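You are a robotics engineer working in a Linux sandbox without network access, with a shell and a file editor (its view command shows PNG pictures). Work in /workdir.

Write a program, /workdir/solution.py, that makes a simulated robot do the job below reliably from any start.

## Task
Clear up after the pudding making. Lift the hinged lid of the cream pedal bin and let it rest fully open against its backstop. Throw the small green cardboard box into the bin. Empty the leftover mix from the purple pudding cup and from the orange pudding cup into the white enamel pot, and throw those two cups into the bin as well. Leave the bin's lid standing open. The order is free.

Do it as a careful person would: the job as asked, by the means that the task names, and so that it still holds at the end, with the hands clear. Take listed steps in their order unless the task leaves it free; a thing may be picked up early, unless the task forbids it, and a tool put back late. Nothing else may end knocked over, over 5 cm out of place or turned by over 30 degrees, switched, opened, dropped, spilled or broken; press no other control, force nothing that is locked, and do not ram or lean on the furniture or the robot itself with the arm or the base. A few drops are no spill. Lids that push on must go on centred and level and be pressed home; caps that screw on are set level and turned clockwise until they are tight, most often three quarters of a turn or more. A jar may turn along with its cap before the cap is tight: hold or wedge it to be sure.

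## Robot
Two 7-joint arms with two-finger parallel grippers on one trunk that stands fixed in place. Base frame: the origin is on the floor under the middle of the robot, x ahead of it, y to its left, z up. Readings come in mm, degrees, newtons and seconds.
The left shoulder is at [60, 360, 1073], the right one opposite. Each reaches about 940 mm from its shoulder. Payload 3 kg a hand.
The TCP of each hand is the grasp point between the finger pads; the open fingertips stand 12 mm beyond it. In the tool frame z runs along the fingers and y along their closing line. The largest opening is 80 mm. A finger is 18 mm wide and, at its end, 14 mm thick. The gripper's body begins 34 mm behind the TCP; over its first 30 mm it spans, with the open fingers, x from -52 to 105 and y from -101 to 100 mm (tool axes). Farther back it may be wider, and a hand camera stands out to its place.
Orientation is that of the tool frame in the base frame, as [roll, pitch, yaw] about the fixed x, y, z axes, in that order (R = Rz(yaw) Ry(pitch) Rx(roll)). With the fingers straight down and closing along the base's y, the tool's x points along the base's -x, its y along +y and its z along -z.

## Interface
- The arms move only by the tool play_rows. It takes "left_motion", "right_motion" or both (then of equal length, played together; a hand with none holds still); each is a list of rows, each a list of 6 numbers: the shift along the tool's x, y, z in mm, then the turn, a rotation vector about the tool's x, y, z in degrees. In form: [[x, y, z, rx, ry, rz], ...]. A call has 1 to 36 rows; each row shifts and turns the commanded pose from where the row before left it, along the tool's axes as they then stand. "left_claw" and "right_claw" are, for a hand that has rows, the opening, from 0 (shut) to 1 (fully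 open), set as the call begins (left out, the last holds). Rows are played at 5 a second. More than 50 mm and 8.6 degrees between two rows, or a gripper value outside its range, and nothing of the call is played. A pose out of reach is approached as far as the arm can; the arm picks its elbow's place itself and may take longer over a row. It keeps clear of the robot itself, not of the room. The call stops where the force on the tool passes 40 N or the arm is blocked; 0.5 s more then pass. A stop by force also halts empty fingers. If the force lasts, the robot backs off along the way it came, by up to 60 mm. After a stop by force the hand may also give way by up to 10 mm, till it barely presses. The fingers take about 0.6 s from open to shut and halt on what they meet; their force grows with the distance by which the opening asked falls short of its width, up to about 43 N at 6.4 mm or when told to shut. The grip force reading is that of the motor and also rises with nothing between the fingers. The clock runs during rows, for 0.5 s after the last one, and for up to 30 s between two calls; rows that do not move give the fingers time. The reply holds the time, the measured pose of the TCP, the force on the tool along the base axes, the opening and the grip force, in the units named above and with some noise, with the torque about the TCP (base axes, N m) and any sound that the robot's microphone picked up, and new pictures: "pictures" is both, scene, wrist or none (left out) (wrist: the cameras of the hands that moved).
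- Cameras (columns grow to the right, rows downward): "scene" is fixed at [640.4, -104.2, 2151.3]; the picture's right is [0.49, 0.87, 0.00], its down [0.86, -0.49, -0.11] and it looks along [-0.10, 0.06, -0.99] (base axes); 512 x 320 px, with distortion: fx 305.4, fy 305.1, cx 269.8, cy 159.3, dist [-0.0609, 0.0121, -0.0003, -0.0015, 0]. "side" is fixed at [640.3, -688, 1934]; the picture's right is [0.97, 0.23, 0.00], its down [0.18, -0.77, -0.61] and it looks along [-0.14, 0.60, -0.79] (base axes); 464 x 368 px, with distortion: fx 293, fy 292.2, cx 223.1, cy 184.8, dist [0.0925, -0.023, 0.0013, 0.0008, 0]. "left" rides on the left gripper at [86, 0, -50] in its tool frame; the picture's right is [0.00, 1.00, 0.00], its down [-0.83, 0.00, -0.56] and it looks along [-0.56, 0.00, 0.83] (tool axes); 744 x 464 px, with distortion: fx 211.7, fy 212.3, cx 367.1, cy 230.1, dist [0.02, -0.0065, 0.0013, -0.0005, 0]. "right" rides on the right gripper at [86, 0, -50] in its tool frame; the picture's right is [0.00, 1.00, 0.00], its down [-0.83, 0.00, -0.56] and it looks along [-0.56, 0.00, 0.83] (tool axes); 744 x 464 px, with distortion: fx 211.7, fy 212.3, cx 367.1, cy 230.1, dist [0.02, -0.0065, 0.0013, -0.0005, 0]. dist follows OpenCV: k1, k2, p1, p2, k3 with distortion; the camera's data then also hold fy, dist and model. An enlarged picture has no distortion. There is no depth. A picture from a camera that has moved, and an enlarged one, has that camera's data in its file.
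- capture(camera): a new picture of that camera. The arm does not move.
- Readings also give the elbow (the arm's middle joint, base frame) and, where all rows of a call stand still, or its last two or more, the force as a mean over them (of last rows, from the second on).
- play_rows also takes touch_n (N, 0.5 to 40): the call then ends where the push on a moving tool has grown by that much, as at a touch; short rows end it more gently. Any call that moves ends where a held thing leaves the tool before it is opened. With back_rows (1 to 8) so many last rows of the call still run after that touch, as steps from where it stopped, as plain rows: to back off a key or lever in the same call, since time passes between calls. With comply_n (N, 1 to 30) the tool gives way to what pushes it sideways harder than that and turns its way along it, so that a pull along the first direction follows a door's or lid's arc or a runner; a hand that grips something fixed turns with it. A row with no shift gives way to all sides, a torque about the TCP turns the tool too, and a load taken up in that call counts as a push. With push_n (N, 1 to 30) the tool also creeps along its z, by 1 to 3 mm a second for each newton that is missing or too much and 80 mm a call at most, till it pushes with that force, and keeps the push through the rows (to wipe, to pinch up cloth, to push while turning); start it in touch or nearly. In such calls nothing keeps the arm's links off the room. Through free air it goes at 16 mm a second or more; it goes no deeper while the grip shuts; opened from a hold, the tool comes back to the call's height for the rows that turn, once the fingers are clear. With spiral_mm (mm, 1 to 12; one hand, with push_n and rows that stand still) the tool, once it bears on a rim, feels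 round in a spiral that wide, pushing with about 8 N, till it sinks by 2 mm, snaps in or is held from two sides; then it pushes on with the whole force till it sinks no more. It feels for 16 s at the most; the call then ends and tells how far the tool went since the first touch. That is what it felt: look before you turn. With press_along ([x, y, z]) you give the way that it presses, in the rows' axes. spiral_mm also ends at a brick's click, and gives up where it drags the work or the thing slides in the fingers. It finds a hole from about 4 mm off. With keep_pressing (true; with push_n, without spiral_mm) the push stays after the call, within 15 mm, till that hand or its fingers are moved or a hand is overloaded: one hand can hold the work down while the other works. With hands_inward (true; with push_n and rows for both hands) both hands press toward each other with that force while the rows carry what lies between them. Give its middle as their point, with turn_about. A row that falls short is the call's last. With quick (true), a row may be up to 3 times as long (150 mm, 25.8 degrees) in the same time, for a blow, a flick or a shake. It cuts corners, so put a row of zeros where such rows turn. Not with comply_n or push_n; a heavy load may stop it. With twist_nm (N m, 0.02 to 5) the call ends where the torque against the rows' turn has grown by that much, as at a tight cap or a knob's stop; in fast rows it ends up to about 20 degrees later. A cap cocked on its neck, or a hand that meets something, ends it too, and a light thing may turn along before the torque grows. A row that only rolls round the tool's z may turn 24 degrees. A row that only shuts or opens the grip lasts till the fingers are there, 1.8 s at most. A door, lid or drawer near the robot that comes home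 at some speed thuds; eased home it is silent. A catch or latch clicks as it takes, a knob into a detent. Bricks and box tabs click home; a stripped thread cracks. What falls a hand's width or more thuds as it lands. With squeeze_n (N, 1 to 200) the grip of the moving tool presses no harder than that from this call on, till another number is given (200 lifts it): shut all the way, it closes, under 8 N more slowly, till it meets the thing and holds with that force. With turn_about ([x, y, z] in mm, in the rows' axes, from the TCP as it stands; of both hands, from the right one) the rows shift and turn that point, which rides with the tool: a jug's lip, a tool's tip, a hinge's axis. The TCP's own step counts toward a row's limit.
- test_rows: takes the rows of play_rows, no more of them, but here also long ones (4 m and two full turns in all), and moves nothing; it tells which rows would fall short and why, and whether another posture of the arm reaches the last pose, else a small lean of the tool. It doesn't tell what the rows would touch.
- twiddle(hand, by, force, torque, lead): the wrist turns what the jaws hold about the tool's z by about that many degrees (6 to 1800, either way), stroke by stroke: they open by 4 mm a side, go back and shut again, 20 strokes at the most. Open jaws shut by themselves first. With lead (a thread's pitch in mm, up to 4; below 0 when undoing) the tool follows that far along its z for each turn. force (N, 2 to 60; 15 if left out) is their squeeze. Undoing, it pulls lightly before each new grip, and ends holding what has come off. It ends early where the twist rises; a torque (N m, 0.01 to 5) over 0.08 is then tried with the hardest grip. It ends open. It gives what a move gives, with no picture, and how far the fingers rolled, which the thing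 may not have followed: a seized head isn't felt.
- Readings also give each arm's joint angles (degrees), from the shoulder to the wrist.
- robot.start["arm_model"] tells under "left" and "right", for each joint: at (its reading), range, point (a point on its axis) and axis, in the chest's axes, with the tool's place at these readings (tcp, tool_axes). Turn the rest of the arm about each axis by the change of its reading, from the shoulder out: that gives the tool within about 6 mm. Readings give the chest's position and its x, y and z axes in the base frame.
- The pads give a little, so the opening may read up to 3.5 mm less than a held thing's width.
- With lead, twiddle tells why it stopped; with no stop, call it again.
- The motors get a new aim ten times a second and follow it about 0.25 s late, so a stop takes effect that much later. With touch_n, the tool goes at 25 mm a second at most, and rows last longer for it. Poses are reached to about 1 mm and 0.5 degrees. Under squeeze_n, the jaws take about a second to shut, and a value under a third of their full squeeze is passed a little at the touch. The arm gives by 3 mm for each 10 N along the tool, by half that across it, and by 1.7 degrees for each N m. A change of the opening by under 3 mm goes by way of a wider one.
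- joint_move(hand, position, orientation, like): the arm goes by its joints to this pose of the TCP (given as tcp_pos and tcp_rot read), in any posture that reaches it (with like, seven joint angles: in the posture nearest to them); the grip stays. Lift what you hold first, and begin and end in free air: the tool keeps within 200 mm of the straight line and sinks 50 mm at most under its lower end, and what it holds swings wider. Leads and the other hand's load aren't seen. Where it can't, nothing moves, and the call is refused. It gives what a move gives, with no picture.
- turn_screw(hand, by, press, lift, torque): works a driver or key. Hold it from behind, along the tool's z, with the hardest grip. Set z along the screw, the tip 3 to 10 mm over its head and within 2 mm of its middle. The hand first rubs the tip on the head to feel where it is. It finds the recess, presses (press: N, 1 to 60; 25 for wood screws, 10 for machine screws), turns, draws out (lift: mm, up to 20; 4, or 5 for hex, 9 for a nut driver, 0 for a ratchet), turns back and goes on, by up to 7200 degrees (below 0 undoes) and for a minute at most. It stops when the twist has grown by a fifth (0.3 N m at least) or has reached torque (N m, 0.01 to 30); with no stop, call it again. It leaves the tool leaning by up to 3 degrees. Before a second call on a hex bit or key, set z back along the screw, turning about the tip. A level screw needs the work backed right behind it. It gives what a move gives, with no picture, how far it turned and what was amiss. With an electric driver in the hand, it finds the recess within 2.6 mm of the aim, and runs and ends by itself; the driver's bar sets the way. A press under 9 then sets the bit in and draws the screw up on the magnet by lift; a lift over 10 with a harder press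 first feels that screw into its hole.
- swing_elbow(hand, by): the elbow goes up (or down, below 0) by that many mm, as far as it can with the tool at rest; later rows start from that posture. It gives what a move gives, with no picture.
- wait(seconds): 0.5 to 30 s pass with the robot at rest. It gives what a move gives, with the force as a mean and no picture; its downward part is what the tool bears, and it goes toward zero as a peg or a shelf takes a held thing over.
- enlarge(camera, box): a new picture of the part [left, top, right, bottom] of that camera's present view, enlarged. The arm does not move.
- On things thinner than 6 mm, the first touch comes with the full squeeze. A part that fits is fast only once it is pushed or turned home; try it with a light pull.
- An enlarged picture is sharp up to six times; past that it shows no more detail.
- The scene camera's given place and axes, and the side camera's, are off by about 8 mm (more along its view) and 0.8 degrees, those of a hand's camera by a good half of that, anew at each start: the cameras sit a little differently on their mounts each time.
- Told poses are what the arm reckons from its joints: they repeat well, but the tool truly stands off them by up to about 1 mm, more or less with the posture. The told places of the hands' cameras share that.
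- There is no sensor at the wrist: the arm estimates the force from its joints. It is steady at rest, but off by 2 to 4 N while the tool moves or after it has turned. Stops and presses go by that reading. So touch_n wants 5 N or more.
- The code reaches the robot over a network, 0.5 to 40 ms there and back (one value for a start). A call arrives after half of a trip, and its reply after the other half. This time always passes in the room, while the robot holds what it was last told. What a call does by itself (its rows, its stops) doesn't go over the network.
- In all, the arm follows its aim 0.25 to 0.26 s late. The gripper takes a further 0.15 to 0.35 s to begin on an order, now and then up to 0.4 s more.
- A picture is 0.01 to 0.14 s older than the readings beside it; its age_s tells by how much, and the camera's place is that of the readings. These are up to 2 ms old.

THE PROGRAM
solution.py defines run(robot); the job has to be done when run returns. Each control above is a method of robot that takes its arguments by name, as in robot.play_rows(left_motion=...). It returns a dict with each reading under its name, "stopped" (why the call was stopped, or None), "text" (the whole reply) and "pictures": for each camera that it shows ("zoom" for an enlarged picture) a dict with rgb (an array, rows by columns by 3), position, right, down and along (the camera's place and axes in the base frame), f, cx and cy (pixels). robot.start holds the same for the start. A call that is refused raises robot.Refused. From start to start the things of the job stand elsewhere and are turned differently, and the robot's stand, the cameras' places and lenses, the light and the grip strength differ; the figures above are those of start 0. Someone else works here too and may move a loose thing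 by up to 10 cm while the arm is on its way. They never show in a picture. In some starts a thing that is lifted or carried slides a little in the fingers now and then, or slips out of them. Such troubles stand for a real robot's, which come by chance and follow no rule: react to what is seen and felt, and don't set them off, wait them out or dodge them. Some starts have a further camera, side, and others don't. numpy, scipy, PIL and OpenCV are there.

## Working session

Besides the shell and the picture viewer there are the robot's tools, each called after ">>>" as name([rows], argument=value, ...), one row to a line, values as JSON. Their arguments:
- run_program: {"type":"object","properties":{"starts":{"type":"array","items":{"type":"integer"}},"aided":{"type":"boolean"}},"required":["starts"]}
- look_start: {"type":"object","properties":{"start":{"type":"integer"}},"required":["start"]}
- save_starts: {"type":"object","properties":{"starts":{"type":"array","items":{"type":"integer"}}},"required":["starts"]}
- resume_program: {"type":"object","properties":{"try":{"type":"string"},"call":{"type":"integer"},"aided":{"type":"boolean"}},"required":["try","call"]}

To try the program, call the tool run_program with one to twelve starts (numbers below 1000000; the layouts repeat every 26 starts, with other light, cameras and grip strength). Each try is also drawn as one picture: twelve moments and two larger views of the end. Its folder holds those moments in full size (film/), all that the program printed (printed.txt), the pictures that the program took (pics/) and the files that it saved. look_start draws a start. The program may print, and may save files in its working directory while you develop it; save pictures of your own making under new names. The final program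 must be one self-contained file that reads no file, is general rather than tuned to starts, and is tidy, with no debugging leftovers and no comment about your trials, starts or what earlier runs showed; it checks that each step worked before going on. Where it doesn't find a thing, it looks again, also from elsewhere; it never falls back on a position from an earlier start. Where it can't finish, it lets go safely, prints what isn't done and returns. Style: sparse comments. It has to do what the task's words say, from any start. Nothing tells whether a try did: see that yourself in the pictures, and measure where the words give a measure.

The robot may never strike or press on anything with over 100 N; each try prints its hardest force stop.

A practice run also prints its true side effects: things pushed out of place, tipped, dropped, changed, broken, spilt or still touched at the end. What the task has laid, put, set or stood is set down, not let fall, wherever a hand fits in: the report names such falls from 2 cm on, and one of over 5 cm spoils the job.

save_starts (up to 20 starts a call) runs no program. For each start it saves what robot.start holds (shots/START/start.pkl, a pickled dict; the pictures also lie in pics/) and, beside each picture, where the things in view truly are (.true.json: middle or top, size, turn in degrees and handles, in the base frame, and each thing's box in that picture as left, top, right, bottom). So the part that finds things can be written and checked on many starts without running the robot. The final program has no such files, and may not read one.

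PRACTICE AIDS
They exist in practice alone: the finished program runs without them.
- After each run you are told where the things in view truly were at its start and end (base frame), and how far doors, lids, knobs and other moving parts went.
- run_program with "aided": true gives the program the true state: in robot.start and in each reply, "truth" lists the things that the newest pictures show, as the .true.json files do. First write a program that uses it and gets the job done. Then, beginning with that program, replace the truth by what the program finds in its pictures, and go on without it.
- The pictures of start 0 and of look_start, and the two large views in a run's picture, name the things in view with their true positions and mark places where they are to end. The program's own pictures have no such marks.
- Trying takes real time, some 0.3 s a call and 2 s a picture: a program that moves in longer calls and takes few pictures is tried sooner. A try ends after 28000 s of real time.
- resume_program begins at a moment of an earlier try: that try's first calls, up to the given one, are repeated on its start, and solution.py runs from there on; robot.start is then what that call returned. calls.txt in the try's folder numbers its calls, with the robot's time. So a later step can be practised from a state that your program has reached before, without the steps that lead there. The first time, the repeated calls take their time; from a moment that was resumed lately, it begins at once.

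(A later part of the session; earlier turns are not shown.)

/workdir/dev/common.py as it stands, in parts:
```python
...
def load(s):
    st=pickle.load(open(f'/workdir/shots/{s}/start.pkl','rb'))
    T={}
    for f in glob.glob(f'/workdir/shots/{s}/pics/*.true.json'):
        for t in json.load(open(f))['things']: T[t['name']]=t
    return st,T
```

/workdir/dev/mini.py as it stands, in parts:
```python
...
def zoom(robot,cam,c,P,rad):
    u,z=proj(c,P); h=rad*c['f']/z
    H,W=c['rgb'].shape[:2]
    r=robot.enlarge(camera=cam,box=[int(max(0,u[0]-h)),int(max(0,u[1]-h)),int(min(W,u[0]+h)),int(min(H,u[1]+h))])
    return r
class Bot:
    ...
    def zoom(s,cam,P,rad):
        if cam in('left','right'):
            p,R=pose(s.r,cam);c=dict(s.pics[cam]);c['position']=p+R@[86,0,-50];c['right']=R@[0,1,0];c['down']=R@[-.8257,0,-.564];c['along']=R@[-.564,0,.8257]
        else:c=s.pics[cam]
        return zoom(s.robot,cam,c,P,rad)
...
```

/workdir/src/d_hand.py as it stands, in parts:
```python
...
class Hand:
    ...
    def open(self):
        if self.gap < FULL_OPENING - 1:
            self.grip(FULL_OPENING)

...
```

View /tmp/m.png

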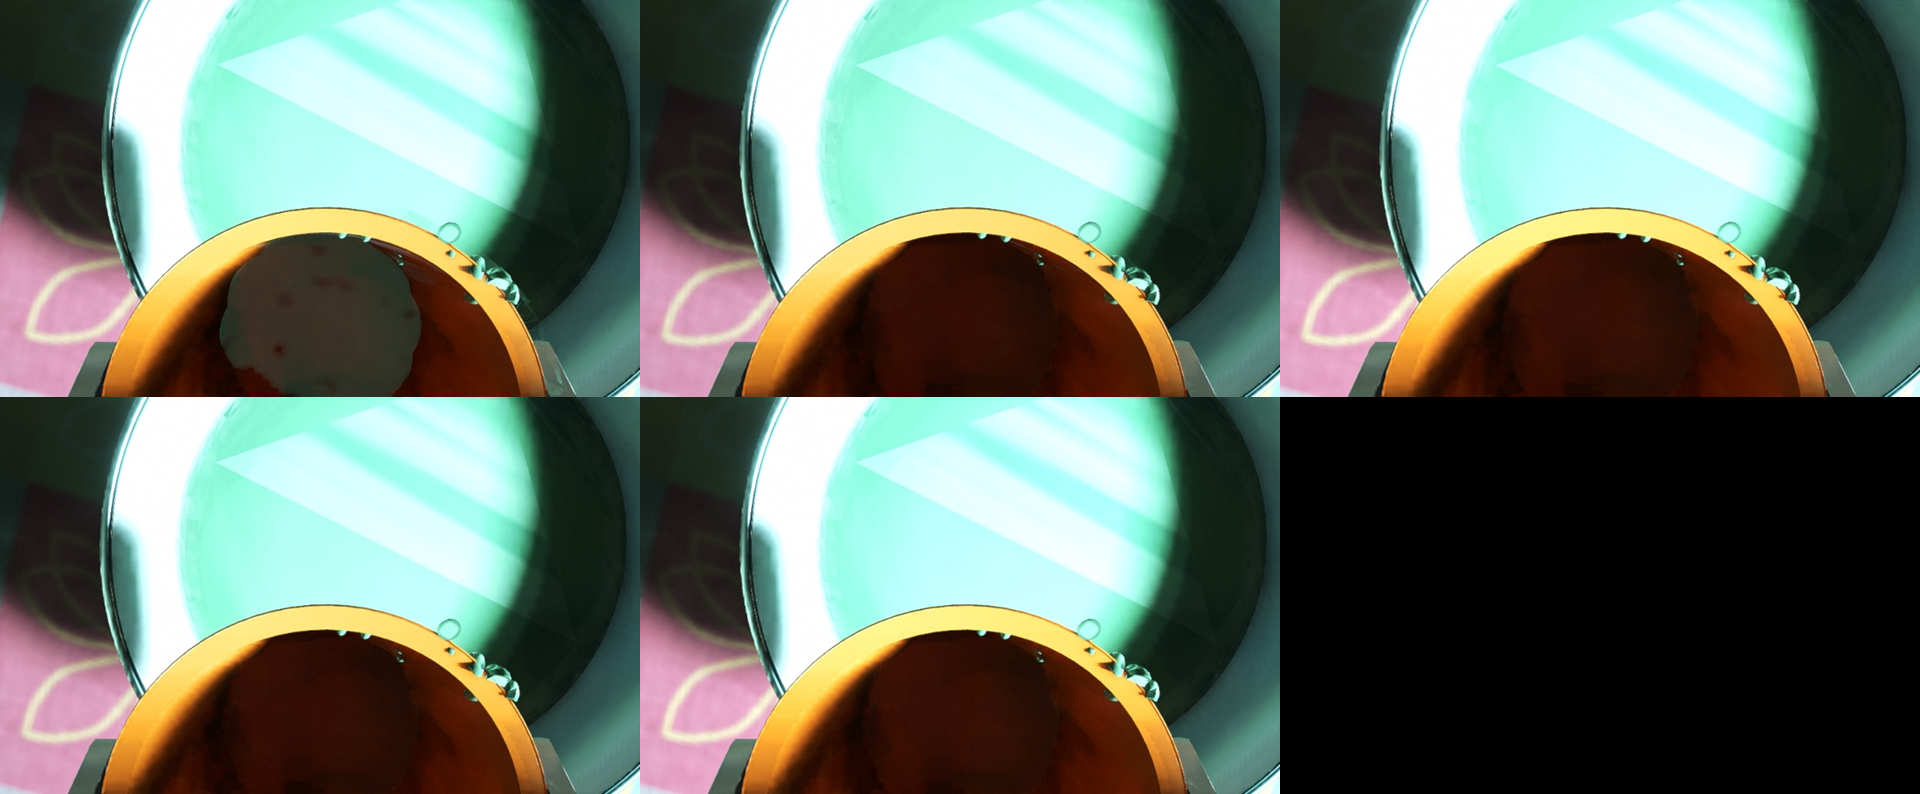

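```bash
cd /workdir && cmp solution.py /tmp/sol_v3.py && echo same && wc -l solution.py && grep -n "open(\|pickle\|truth\|imwrite\|\.save(\|np.load" solution.py; grep -n "print(" solution.py; grep -n "#" solution.py; tail -60 solution.py
```

```text
same
1247 solution.py
723:    def open(self):
869:        self.hand.open()
1147:                hand.open()
1194:            hand.open()
1208:            hand.open()
1211:        hand.open()
1053:            print(f"Trouble: {trouble}")
1247:    print("Not done: " + "; ".join(undone) if undone else "All done.")
29:# Geometry
100:# Planning
102:# Spheres (x, y, z, radius in the tool frame) that cover the hand behind the fingers.
241:# Paths
244:# The tool's pose in the frame of a cup's rim: the pads hold the wall under the flange, and the
245:# hand leans away from the pouring lip, which lies on x.
250:# In a path for picking a thing up, the numbers of the last two poses.
327:# Pictures
330:# For each colour: the hues over which it fades in and out, and the saturation that the cloth stays under.
452:# Finding things. A spot is (x, y, yaw) on the table; a score rates many spots at once.
643:# The robot
778:# A way for a loose thing to rest on the table: its corners, how far its yaw has to be searched,
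779:# and the height and the headings for a grip from above.
812:# The job
814:# Places (x, y for the right arm, z, yaw) from which a hand looks over the table.
        with hand.along(path):
            hand.follow(path[1:-1], mm=30)
            self.confirm("bin", self.bin, mouth_score)
            hand.follow(path[-1:], mm=20)
            self.check_hold(name)
            thuds = hand.thuds
            hand.open()
            if hand.thuds == thuds and not self.seen_in_bin(name):
                raise Trouble(f"the {name} {'sticks in the fingers' if hand.holds() else 'was not seen to land'}")
        self.to_throw.remove(name)
        hand.follow(path[-2:-7:-1])

    def let_go(self, pick):
        """Set down what the hand still holds, if possible where it was picked up, and raise the open hand."""
        hand = self.hand
        if hand.holds():
            with suppress(Trouble):
                hand.follow(carry_path(hand.aim, pick[LIFTED], self.bin[:2]), mm=22, degrees=5)
            with suppress(Trouble):
                hand.follow([shift(z=pick[GRIPPED][2, 3] - 3 - hand.aim[2, 3]) @ hand.aim], mm=10, touch_n=10)
            hand.open()
            hand.follow(hand.aim @ np.linalg.solve(pick[GRIPPED], pick[GRIPPED::-1]), mm=15)
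        hand.follow([shift(z=max(TABLE_Z + 200 - hand.aim[2, 3], 0)) @ hand.aim])
        hand.open()

    def clear_one(self):
        self.survey()
        if not self.wanted():
            return
        name, plan = self.choose()
        pick = np.array(plan.path[:LIFTED + 1])
        steps = [partial(self.lift, pick[LIFTED]), *[self.empty] * self.is_full(name), self.throw]
        self.begin(plan)
        self.approaches[name] += 1
        self.grasp(name, pick)
        if not all(persist(partial(step, name), 4, self.hand.holds) for step in steps):
            self.let_go(pick)

    def do(self):
        self.look_over()
        persist(self.open_lid, 4)
        for _ in range(12):
            if self.wanted() and self.lid_angle > 80:
                persist(self.clear_one, 1)
        self.examine_lid()
        if self.lid_angle < LID_OPEN:
            persist(self.open_lid, 2)

    def left_undone(self):
        return (["open the lid fully"] * (self.lid_angle < LID_OPEN)
                + [f"empty the {name} into the pot" for name in self.to_empty]
                + [f"throw the {name} into the bin" for name in self.to_throw])


def run(robot):
    job = Job(robot)
    persist(job.do, 1)
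    persist(job.park, 2)
    undone = job.left_undone()
    print("Not done: " + "; ".join(undone) if undone else "All done.")
```

>>> run_program(starts=[41023,41024,41025,41026,41027,41028])

```text
start 41023: the program ran to its end; ended at 244 s after 140 calls; force stops 0; side effects: none; picture: runs/037_start41023/film.png
truly, at the start (base frame, mm): pedal bin lid middle [564.0, 141.0, 1123.0], turned to -0.0 degrees (shut 0.0, open 94.0); empty agar box middle [610.0, -169.0, 797.0], turned -84.0 degrees; pedal bin middle [565.0, 141.0, 932.0], turned -72.0 degrees; purple pudding cup middle [516.0, -276.0, 783.0], turned -164.0 degrees; enamel pot middle [780.0, -176.0, 806.0], turned -90.0 degrees; orange pudding cup middle [454.0, -114.0, 783.0], turned 61.0 degrees
truly, at the end (base frame, mm): pedal bin lid middle [707.0, 187.0, 1234.0], turned to 94.0 degrees (shut 0.0, open 94.0); empty agar box middle [534.0, 137.0, 799.0], turned 75.0 degrees; pedal bin middle [565.0, 143.0, 932.0], turned -73.0 degrees; purple pudding cup middle [551.0, 221.0, 816.0], turned 11.0 degrees; enamel pot middle [780.0, -176.0, 806.0], turned -90.0 degrees; orange pudding cup middle [565.0, 113.0, 844.0], turned 178.0 degrees
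truly, parts that move: pedal bin lid turns from 0 (shut) to 94 (open) degrees: -0 at the start, -0 to 94 on the way, 94 at the end; pedal turns from 0 (shut) to 6 (open) degrees: -0 at the start, -0 to -0 on the way, -0 at the end; gas knob turns from 0 (shut) to 170 (open) degrees: 0 at the start, 0 to 0 on the way, 0 at the end; agar box flap turns from 0 (shut) to 150 (open) degrees: -0 at the start, -0 to 1.3 on the way, 1 at the end; agar box flap turns from 0 (shut) to 150 (open) degrees: -0 at the start, -0 to -0 on the way, -0 at the end; agar box flap turns from 0 (shut) to 150 (open) degrees: -0 at the start, -0 to -0 on the way, -0 at the end; agar box flap turns from 0 (shut) to 150 (open) degrees: -0 at the start, -0 to -0 on the way, -0 at the end; cartridge cover turns from 0 (shut) to 120 (open) degrees: -0 at the start, -0 to -0 on the way, -0 at the end
All done.

start 41024: the program ran to its end; ended at 253 s after 142 calls; force stops 0; side effects: none; picture: runs/037_start41024/film.png
truly, at the start (base frame, mm): pedal bin lid middle [623.0, 234.0, 1123.0], turned to -0.0 degrees (shut 0.0, open 94.0); empty agar box middle [556.0, -26.0, 797.0], turned 16.0 degrees; pedal bin middle [623.0, 235.0, 932.0], turned -12.0 degrees; purple pudding cup middle [512.0, -326.0, 783.0], turned -107.0 degrees; enamel pot middle [768.0, -118.0, 806.0], turned 35.0 degrees; orange pudding cup middle [377.0, 51.0, 783.0], turned 110.0 degrees
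truly, at the end (base frame, mm): pedal bin lid middle [655.0, 379.0, 1234.0], turned to 94.0 degrees (shut 0.0, open 94.0); empty agar box middle [589.0, 221.0, 799.0], turned 113.0 degrees; pedal bin middle [623.0, 235.0, 932.0], turned -12.0 degrees; purple pudding cup middle [642.0, 304.0, 807.0], turned -136.0 degrees; enamel pot middle [768.0, -118.0, 806.0], turned 35.0 degrees; orange pudding cup middle [620.0, 161.0, 807.0], turned -168.0 degrees
truly, parts that move: pedal bin lid turns from 0 (shut) to 94 (open) degrees: -0 at the start, -0 to 94 on the way, 94 at the end; agar box flap turns from 0 (shut) to 150 (open) degrees: -0 at the start, -0 to 0.6 on the way, 0.6 at the end; pedal turns from 0 (shut) to 6 (open) degrees: -0 at the start, -0 to -0 on the way, -0 at the end; cartridge cover turns from 0 (shut) to 120 (open) degrees: -0 at the start, -0 to -0 on the way, -0 at the end; gas knob turns from 0 (shut) to 170 (open) degrees: 0 at the start, 0 to 0 on the way, 0 at the end; cartridge lock slides from 0 (shut) to 10 (open) mm: 0 at the start, 0 to 0 on the way, 0 at the end; agar box flap turns from 0 (shut) to 150 (open) degrees: -0 at the start, -0 to -0 on the way, -0 at the end; agar box flap turns from 0 (shut) to 150 (open) degrees: 0.6 at the start, 0.6 to 0.6 on the way, 0.6 at the end
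All done.

start 41025: the program ran to its end; ended at 252 s after 144 calls; force stops 0; side effects: none; picture: runs/037_start41025/film.png
truly, at the start (base frame, mm): pedal bin lid middle [570.0, 176.0, 1123.0], turned to -0.0 degrees (shut 0.0, open 94.0); empty agar box middle [603.0, -275.0, 797.0], turned -31.0 degrees; pedal bin middle [570.0, 177.0, 932.0], turned -7.0 degrees; purple pudding cup middle [494.0, -264.0, 783.0], turned 100.0 degrees; enamel pot middle [835.0, -175.0, 806.0], turned 94.0 degrees; orange pudding cup middle [507.0, -112.0, 783.0], turned 79.0 degrees
truly, at the end (base frame, mm): pedal bin lid middle [587.0, 324.0, 1234.0], turned to 94.0 degrees (shut 0.0, open 94.0); empty agar box middle [642.0, 186.0, 802.0], turned 99.0 degrees; pedal bin middle [570.0, 177.0, 932.0], turned -7.0 degrees; purple pudding cup middle [527.0, 235.0, 807.0], turned 46.0 degrees; enamel pot middle [835.0, -175.0, 806.0], turned 94.0 degrees; orange pudding cup middle [561.0, 137.0, 807.0], turned 84.0 degrees
truly, parts that move: pedal bin lid turns from 0 (shut) to 94 (open) degrees: -0 at the start, -0 to 94 on the way, 94 at the end; agar box flap turns from 0 (shut) to 150 (open) degrees: -0 at the start, -0 to -0 on the way, 0 at the end; pedal turns from 0 (shut) to 6 (open) degrees: -0 at the start, -0 to -0 on the way, -0 at the end; gas knob turns from 0 (shut) to 170 (open) degrees: 0 at the start, 0 to 0 on the way, 0 at the end; cartridge cover turns from 0 (shut) to 120 (open) degrees: -0 at the start, -0 to -0 on the way, -0 at the end; agar box flap turns from 0 (shut) to 150 (open) degrees: -0 at the start, -0 to -0 on the way, -0 at the end; agar box flap turns from 0 (shut) to 150 (open) degrees: 0 at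 the start, 0 to 0 on the way, 0 at the end; agar box flap turns from 0 (shut) to 150 (open) degrees: 0 at the start, 0 to 0 on the way, 0 at the end
All done.

start 41026: the program ran to its end; ended at 254 s after 141 calls; force stops 0; side effects: none; picture: runs/037_start41026/film.png
truly, at the start (base frame, mm): pedal bin lid middle [629.0, 200.0, 1123.0], turned to -0.0 degrees (shut 0.0, open 94.0); empty agar box middle [555.0, 16.0, 797.0], turned -89.0 degrees; pedal bin middle [630.0, 200.0, 932.0], turned -90.0 degrees; purple pudding cup middle [374.0, -321.0, 783.0], turned -47.0 degrees; enamel pot middle [770.0, -115.0, 806.0], turned -117.0 degrees; orange pudding cup middle [393.0, -31.0, 783.0], turned 169.0 degrees
truly, at the end (base frame, mm): pedal bin lid middle [778.0, 200.0, 1234.0], turned to 94.0 degrees (shut 0.0, open 94.0); empty agar box middle [565.0, 190.0, 799.0], turned 51.0 degrees; pedal bin middle [630.0, 200.0, 932.0], turned -90.0 degrees; purple pudding cup middle [605.0, 267.0, 816.0], turned -34.0 degrees; enamel pot middle [770.0, -115.0, 806.0], turned -117.0 degrees; orange pudding cup middle [710.0, 180.0, 815.0], turned -106.0 degrees
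truly, parts that move: pedal bin lid turns from 0 (shut) to 94 (open) degrees: -0 at the start, -0 to 94 on the way, 94 at the end; pedal turns from 0 (shut) to 6 (open) degrees: -0 at the start, -0 to -0 on the way, -0 at the end; agar box flap turns from 0 (shut) to 150 (open) degrees: -0 at the start, -0 to 0.6 on the way, 0.5 at the end; gas knob turns from 0 (shut) to 170 (open) degrees: 0 at the start, 0 to 0 on the way, 0 at the end; cartridge cover turns from 0 (shut) to 120 (open) degrees: -0 at the start, -0 to -0 on the way, -0 at the end; agar box flap turns from 0 (shut) to 150 (open) degrees: -0 at the start, -0 to -0 on the way, -0 at the end; agar box flap turns from 0 (shut) to 150 (open) degrees: 0.6 at the start, 0.6 to 0.6 on the way, 0.6 at the end; agar box flap turns from 0 (shut) to 150 (open) degrees: 0.5 at the start, 0.5 to 0.5 on the way, 0.5 at the end
All done.

start 41027: the program ran to its end; ended at 257 s after 142 calls; force stops 0; side effects: none; picture: runs/037_start41027/film.png
truly, at the start (base frame, mm): pedal bin lid middle [634.0, 180.0, 1123.0], turned to -0.0 degrees (shut 0.0, open 94.0); empty agar box middle [638.0, -103.0, 797.0], turned 167.0 degrees; pedal bin middle [635.0, 180.0, 932.0], turned -73.0 degrees; purple pudding cup middle [485.0, -343.0, 783.0], turned 64.0 degrees; enamel pot middle [795.0, -153.0, 806.0], turned 92.0 degrees; orange pudding cup middle [542.0, -63.0, 783.0], turned 161.0 degrees
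truly, at the end (base frame, mm): pedal bin lid middle [777.0, 222.0, 1234.0], turned to 94.0 degrees (shut 0.0, open 94.0); empty agar box middle [624.0, 203.0, 799.0], turned 169.0 degrees; pedal bin middle [635.0, 180.0, 932.0], turned -73.0 degrees; purple pudding cup middle [623.0, 264.0, 838.0], turned 174.0 degrees; enamel pot middle [795.0, -153.0, 806.0], turned 92.0 degrees; orange pudding cup middle [580.0, 128.0, 816.0], turned -163.0 degrees
truly, parts that move: pedal bin lid turns from 0 (shut) to 94 (open) degrees: -0 at the start, -0 to 94 on the way, 94 at the end; pedal turns from 0 (shut) to 6 (open) degrees: -0 at the start, -0 to -0 on the way, -0 at the end; agar box flap turns from 0 (shut) to 150 (open) degrees: -0 at the start, -0 to 90.6 on the way, 90.6 at the end; agar box flap turns from 0 (shut) to 150 (open) degrees: -0 at the start, -0 to -0 on the way, -0 at the end; agar box flap turns from 0 (shut) to 150 (open) degrees: -0 at the start, -0 to -0 on the way, -0 at the end; agar box flap turns from 0 (shut) to 150 (open) degrees: -0 at the start, -0 to -0 on the way, -0 at the end; gas knob turns from 0 (shut) to 170 (open) degrees: 0 at the start, 0 to 0 on the way, 0 at the end; cartridge cover turns from 0 (shut) to 120 (open) degrees: -0 at the start, -0 to -0 on the way, -0 at the end
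All done.

start 41028: the program ran to its end; ended at 246 s after 140 calls; force stops 0; side effects: none; picture: runs/037_start41028/film.png
truly, at the start (base frame, mm): pedal bin lid middle [625.0, 166.0, 1123.0], turned to -0.0 degrees (shut 0.0, open 94.0); empty agar box middle [634.0, -64.0, 797.0], turned -65.0 degrees; pedal bin middle [626.0, 167.0, 932.0], turned -56.0 degrees; purple pudding cup middle [494.0, -436.0, 783.0], turned 91.0 degrees; enamel pot middle [806.0, -232.0, 806.0], turned -94.0 degrees; orange pudding cup middle [469.0, -226.0, 783.0], turned 19.0 degrees
truly, at the end (base frame, mm): pedal bin lid middle [749.0, 249.0, 1234.0], turned to 94.0 degrees (shut 0.0, open 94.0); empty agar box middle [571.0, 150.0, 799.0], turned 20.0 degrees; pedal bin middle [626.0, 167.0, 932.0], turned -57.0 degrees; purple pudding cup middle [637.0, 192.0, 807.0], turned -99.0 degrees; enamel pot middle [806.0, -232.0, 806.0], turned -94.0 degrees; orange pudding cup middle [650.0, 99.0, 807.0], turned -140.0 degrees
truly, parts that move: pedal bin lid turns from 0 (shut) to 94 (open) degrees: -0 at the start, -0 to 94 on the way, 94 at the end; pedal turns from 0 (shut) to 6 (open) degrees: -0 at the start, -0 to -0 on the way, -0 at the end; agar box flap turns from 0 (shut) to 150 (open) degrees: -0 at the start, -0 to 27.6 on the way, 27.6 at the end; agar box flap turns from 0 (shut) to 150 (open) degrees: -0 at the start, -0 to -0 on the way, -0 at the end; agar box flap turns from 0 (shut) to 150 (open) degrees: -0 at the start, -0 to -0 on the way, -0 at the end; agar box flap turns from 0 (shut) to 150 (open) degrees: -0 at the start, -0 to -0 on the way, -0 at the end; agar box flap turns from 0 (shut) to 150 (open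) degrees: -0 at the start, -0 to -0 on the way, -0 at the end; gas knob turns from 0 (shut) to 170 (open) degrees: 0 at the start, 0 to 0 on the way, 0 at the end
All done.
```

View /workdir/runs/037_start41027/film.png

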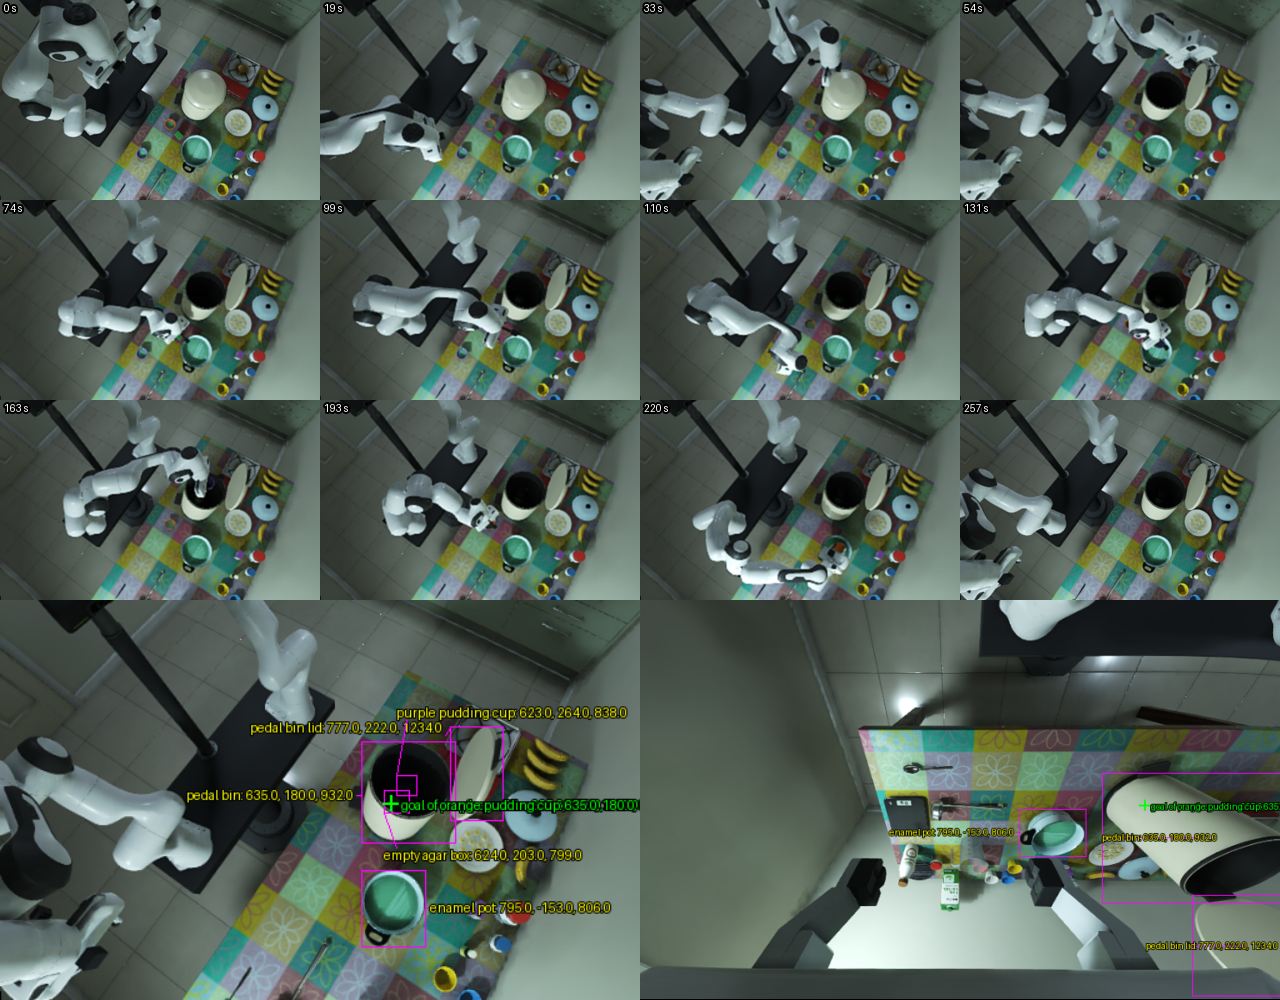

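```bash
cd /workdir && cat runs/037_*/printed.txt; ls runs/037_start41027/pics | grep zoom | grep png | tr '\n' ' '; grep -n "enlarge" runs/037_start41027/calls.txt; cmp solution.py /tmp/sol_v3.py && echo same
```

```text
All done.
All done.
All done.
All done.
All done.
All done.
001_zoom.png 005_zoom.png 009_zoom.png 012_zoom.png 016_zoom.png 019_zoom.png 023_zoom.png 026_zoom.png 032_zoom.png 037_zoom.png 044_zoom.png 053_zoom.png 054_zoom.png 055_zoom.png 056_zoom.png 060_zoom.png 062_zoom.png 065_zoom.png 067_zoom.png 075_zoom.png 085_zoom.png 086_zoom.png 087_zoom.png 090_zoom.png 092_zoom.png 094_zoom.png 097_zoom.png 103_zoom.png 106_zoom.png 114_zoom.png 117_zoom.png 126_zoom.png 127_zoom.png 131_zoom.png 133_zoom.png 135_zoom.png 137_zoom.png 143_zoom.png 145_zoom.png 152_zoom.png 155_zoom.png 166_zoom.png 169_zoom.png 1:1 0.1 s enlarge
5:5 3.9 s enlarge
8:8 7.2 s enlarge
11:11 9.7 s enlarge
14:14 12.4 s enlarge
17:17 15.8 s enlarge
20:20 19.4 s enlarge
23:23 22.0 s enlarge
28:28 30.2 s enlarge
32:32 36.4 s enlarge
37:37 52.3 s enlarge
44:44 62.4 s enlarge
45:45 62.9 s enlarge
46:46 63.1 s enlarge
47:47 63.3 s enlarge
50:50 70.4 s enlarge
52:52 72.0 s enlarge
54:54 74.0 s enlarge
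56:56 75.8 s enlarge
62:62 90.9 s enlarge
70:70 105.6 s enlarge
71:71 106.1 s enlarge
72:72 106.3 s enlarge
74:74 110.4 s enlarge
76:76 112.0 s enlarge
78:78 113.9 s enlarge
80:80 116.3 s enlarge
85:85 123.4 s enlarge
87:87 131.0 s enlarge
93:93 156.0 s enlarge
95:95 162.6 s enlarge
103:103 176.9 s enlarge
104:104 177.3 s enlarge
107:107 182.7 s enlarge
109:109 184.2 s enlarge
111:111 186.2 s enlarge
113:113 188.6 s enlarge
118:118 196.4 s enlarge
120:120 200.8 s enlarge
125:125 225.5 s enlarge
127:127 232.0 s enlarge
137:137 249.5 s enlarge
140:140 253.6 s enlarge
same
```

```bash
cd /workdir && python - <<'E'
import glob, json
from PIL import Image
rows=[]
for d in sorted(glob.glob('runs/037_*')):
    fs=[f for f in sorted(glob.glob(d+'/pics/*zoom.png')) if Image.open(f).size==(744,462)]
    print(d,[f[-12:-9] for f in fs])
    rows.append(fs)
n=max(map(len,rows))
w,h=372,231
W=Image.new('RGB',(w*n,h*len(rows)))
for r,fs in enumerate(rows):
    for c,f in enumerate(fs): W.paste(Image.open(f).convert('RGB').resize((w,h)),(c*w,r*h))
W.save('/tmp/m.png'); print(W.size)
E
```

```text
runs/037_start41023 ['001', '004', '008', '011', '015', '018', '022', '025', '031', '037', '043', '052', '053', '054', '055', '058', '060', '062', '065', '073', '082', '083', '085', '087', '090', '092', '094', '100', '103', '110', '113', '122', '123', '127', '129', '131', '133', '139', '141', '148', '151', '155', '163', '166']
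runs/037_start41024 ['001', '005', '009', '012', '016', '019', '023', '026', '033', '039', '046', '056', '057', '058', '059', '062', '064', '066', '069', '077', '087', '088', '089', '092', '094', '096', '098', '104', '107', '114', '117', '126', '127', '129', '132', '134', '136', '142', '144', '152', '155', '166', '169']
runs/037_start41025 ['001', '005', '009', '012', '016', '019', '023', '026', '034', '040', '047', '056', '057', '058', '059', '062', '064', '066', '068', '077', '085', '086', '087', '090', '092', '094', '097', '103', '107', '115', '118', '127', '128', '132', '134', '136', '138', '144', '146', '153', '156', '167', '171']
runs/037_start41026 ['001', '005', '009', '012', '016', '020', '023', '027', '033', '038', '045', '054', '055', '056', '057', '061', '063', '066', '068', '076', '086', '087', '088', '091', '093', '095', '097', '103', '106', '113', '116', '125', '126', '128', '130', '133', '135', '140', '143', '151', '153', '164', '167']
runs/037_start41027 ['001', '005', '009', '012', '016', '019', '023', '026', '032', '037', '044', '053', '054', '055', '056', '060', '062', '065', '067', '075', '085', '086', '087', '090', '092', '094', '097', '103', '106', '114', '117', '126', '127', '131', '133', '135', '137', '143', '145', '152', '155', '166', '169']
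runs/037_start41028 ['001', '004', '008', '011', '015', '018', '022', '025', '032', '037', '043', '052', '053', '054', '055', '058', '060', '062', '064', '073', '083', '084', '085', '088', '090', '092', '095', '101', '104', '112', '115', '124', '125', '127', '129', '132', '134', '139', '142', '150', '152', '163', '166']
(16368, 1386)
```

View /tmp/m.png

```text
read_image /tmp/m.png failed: ret.returncode=1, ret.stderr=b'convert: the picture is 16368x1386 pixels; each side may be at most 4096\n'
```

```bash
cd /workdir && cat runs/037_start41027/pics/114_zoom.json; echo; cat runs/037_start41027/pics/103_zoom.json; echo; python - <<'E'
import glob, json
from PIL import Image
ref=json.load(open('runs/037_start41027/pics/114_zoom.json'))
rows=[]
for d in sorted(glob.glob('runs/037_*')):
    fs=[]
    for f in sorted(glob.glob(d+'/pics/*zoom.png')):
        j=json.load(open(f[:-3]+'json'))
        if abs(j['f']/ref['f']-1)<0.08: fs.append(f)
    print(d,[f[-12:-9] for f in fs])
    rows.append(fs)
n=min(8,max(map(len,rows)))
w,h=372,231
W=Image.new('RGB',(w*n,h*len(rows)))
for r,fs in enumerate(rows):
    for c,f in enumerate(fs[-n:]): W.paste(Image.open(f).convert('RGB').resize((w,h)),(c*w,r*h))
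W.save('/tmp/m.png'); print(W.size)
E
```

```text
{"position": [818.2, -101.8, 1003.9], "right": [-0.3879, -0.9217, 0.0028], "down": [-0.9161, 0.3859, 0.1083], "along": [-0.101, 0.0394, -0.9941], "f": 285.5, "cx": 383.2, "cy": 150.1, "age_s": 0.084}
{"position": [438.5, -353.6, 998.2], "right": [-0.2619, 0.9651, -0.0008], "down": [0.9593, 0.2603, 0.1102], "along": [0.1065, 0.0281, -0.9939], "f": 284.7, "cx": 380.3, "cy": 151.0, "age_s": 0.09}
runs/037_start41023 ['043', '100', '110', '139', '148', '163', '166']
runs/037_start41024 ['046', '142', '166', '169']
runs/037_start41025 ['047', '103', '115', '144', '153', '167', '171']
runs/037_start41026 ['045', '103', '113', '140', '151', '164', '167']
runs/037_start41027 ['044', '103', '114', '143', '152', '166', '169']
runs/037_start41028 ['043', '101', '112', '139', '163']
(2604, 1386)
```

View /tmp/m.png

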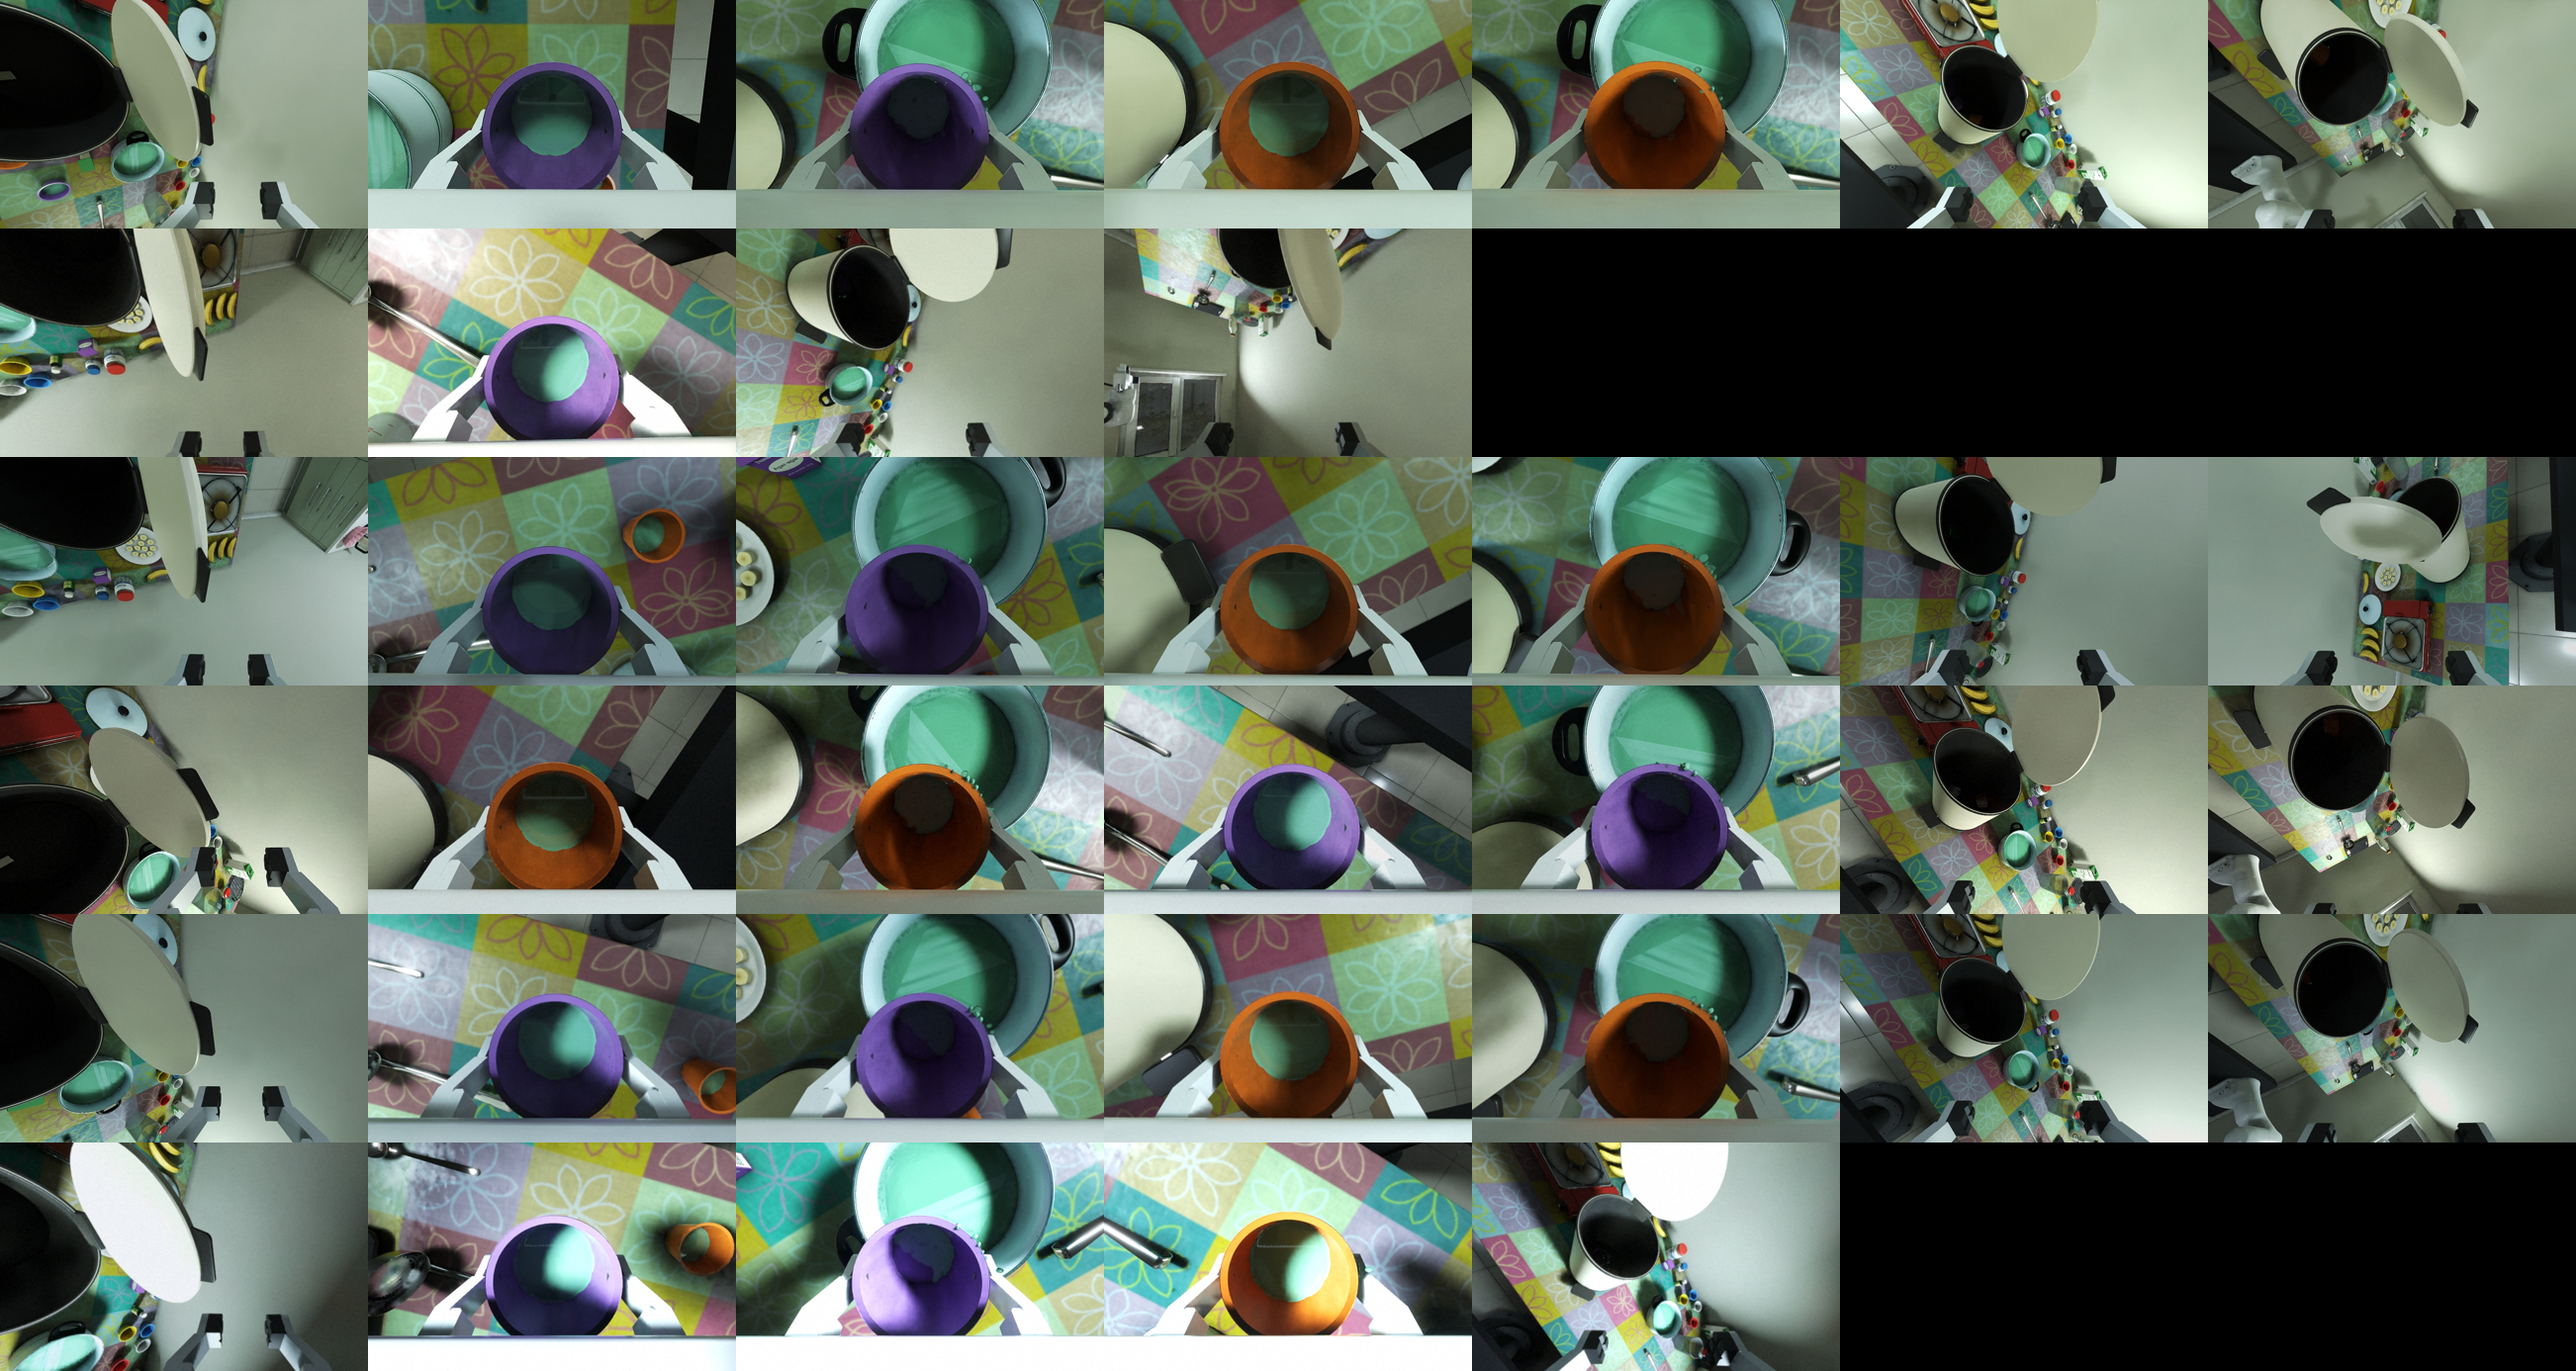

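```bash
cd /workdir && python - <<'E'
from PIL import Image
fs=['runs/037_start41024/pics/%s_zoom.png'%k for k in ('104','114','142','152')]+['runs/037_start41028/pics/%s_zoom.png'%k for k in ('139','150')]
w,h=560,348
W=Image.new('RGB',(w*2,h*3))
for k,f in enumerate(fs): W.paste(Image.open(f).convert('RGB').resize((w,h)),((k%2)*w,(k//2)*h))
W.save('/tmp/m.png')
E
cmp solution.py /tmp/sol_v3.py && echo same
```

```text
same
```

View /tmp/m.png

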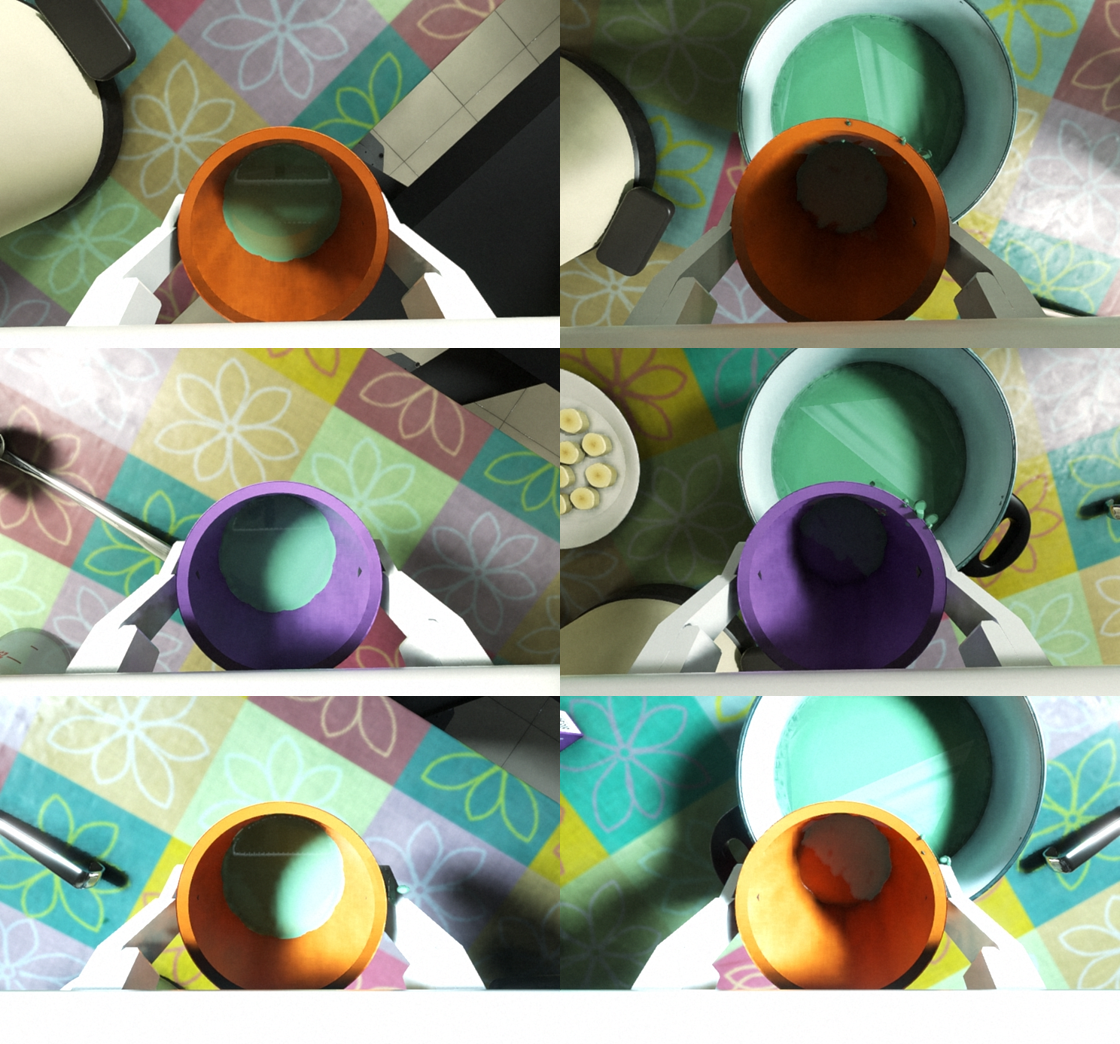

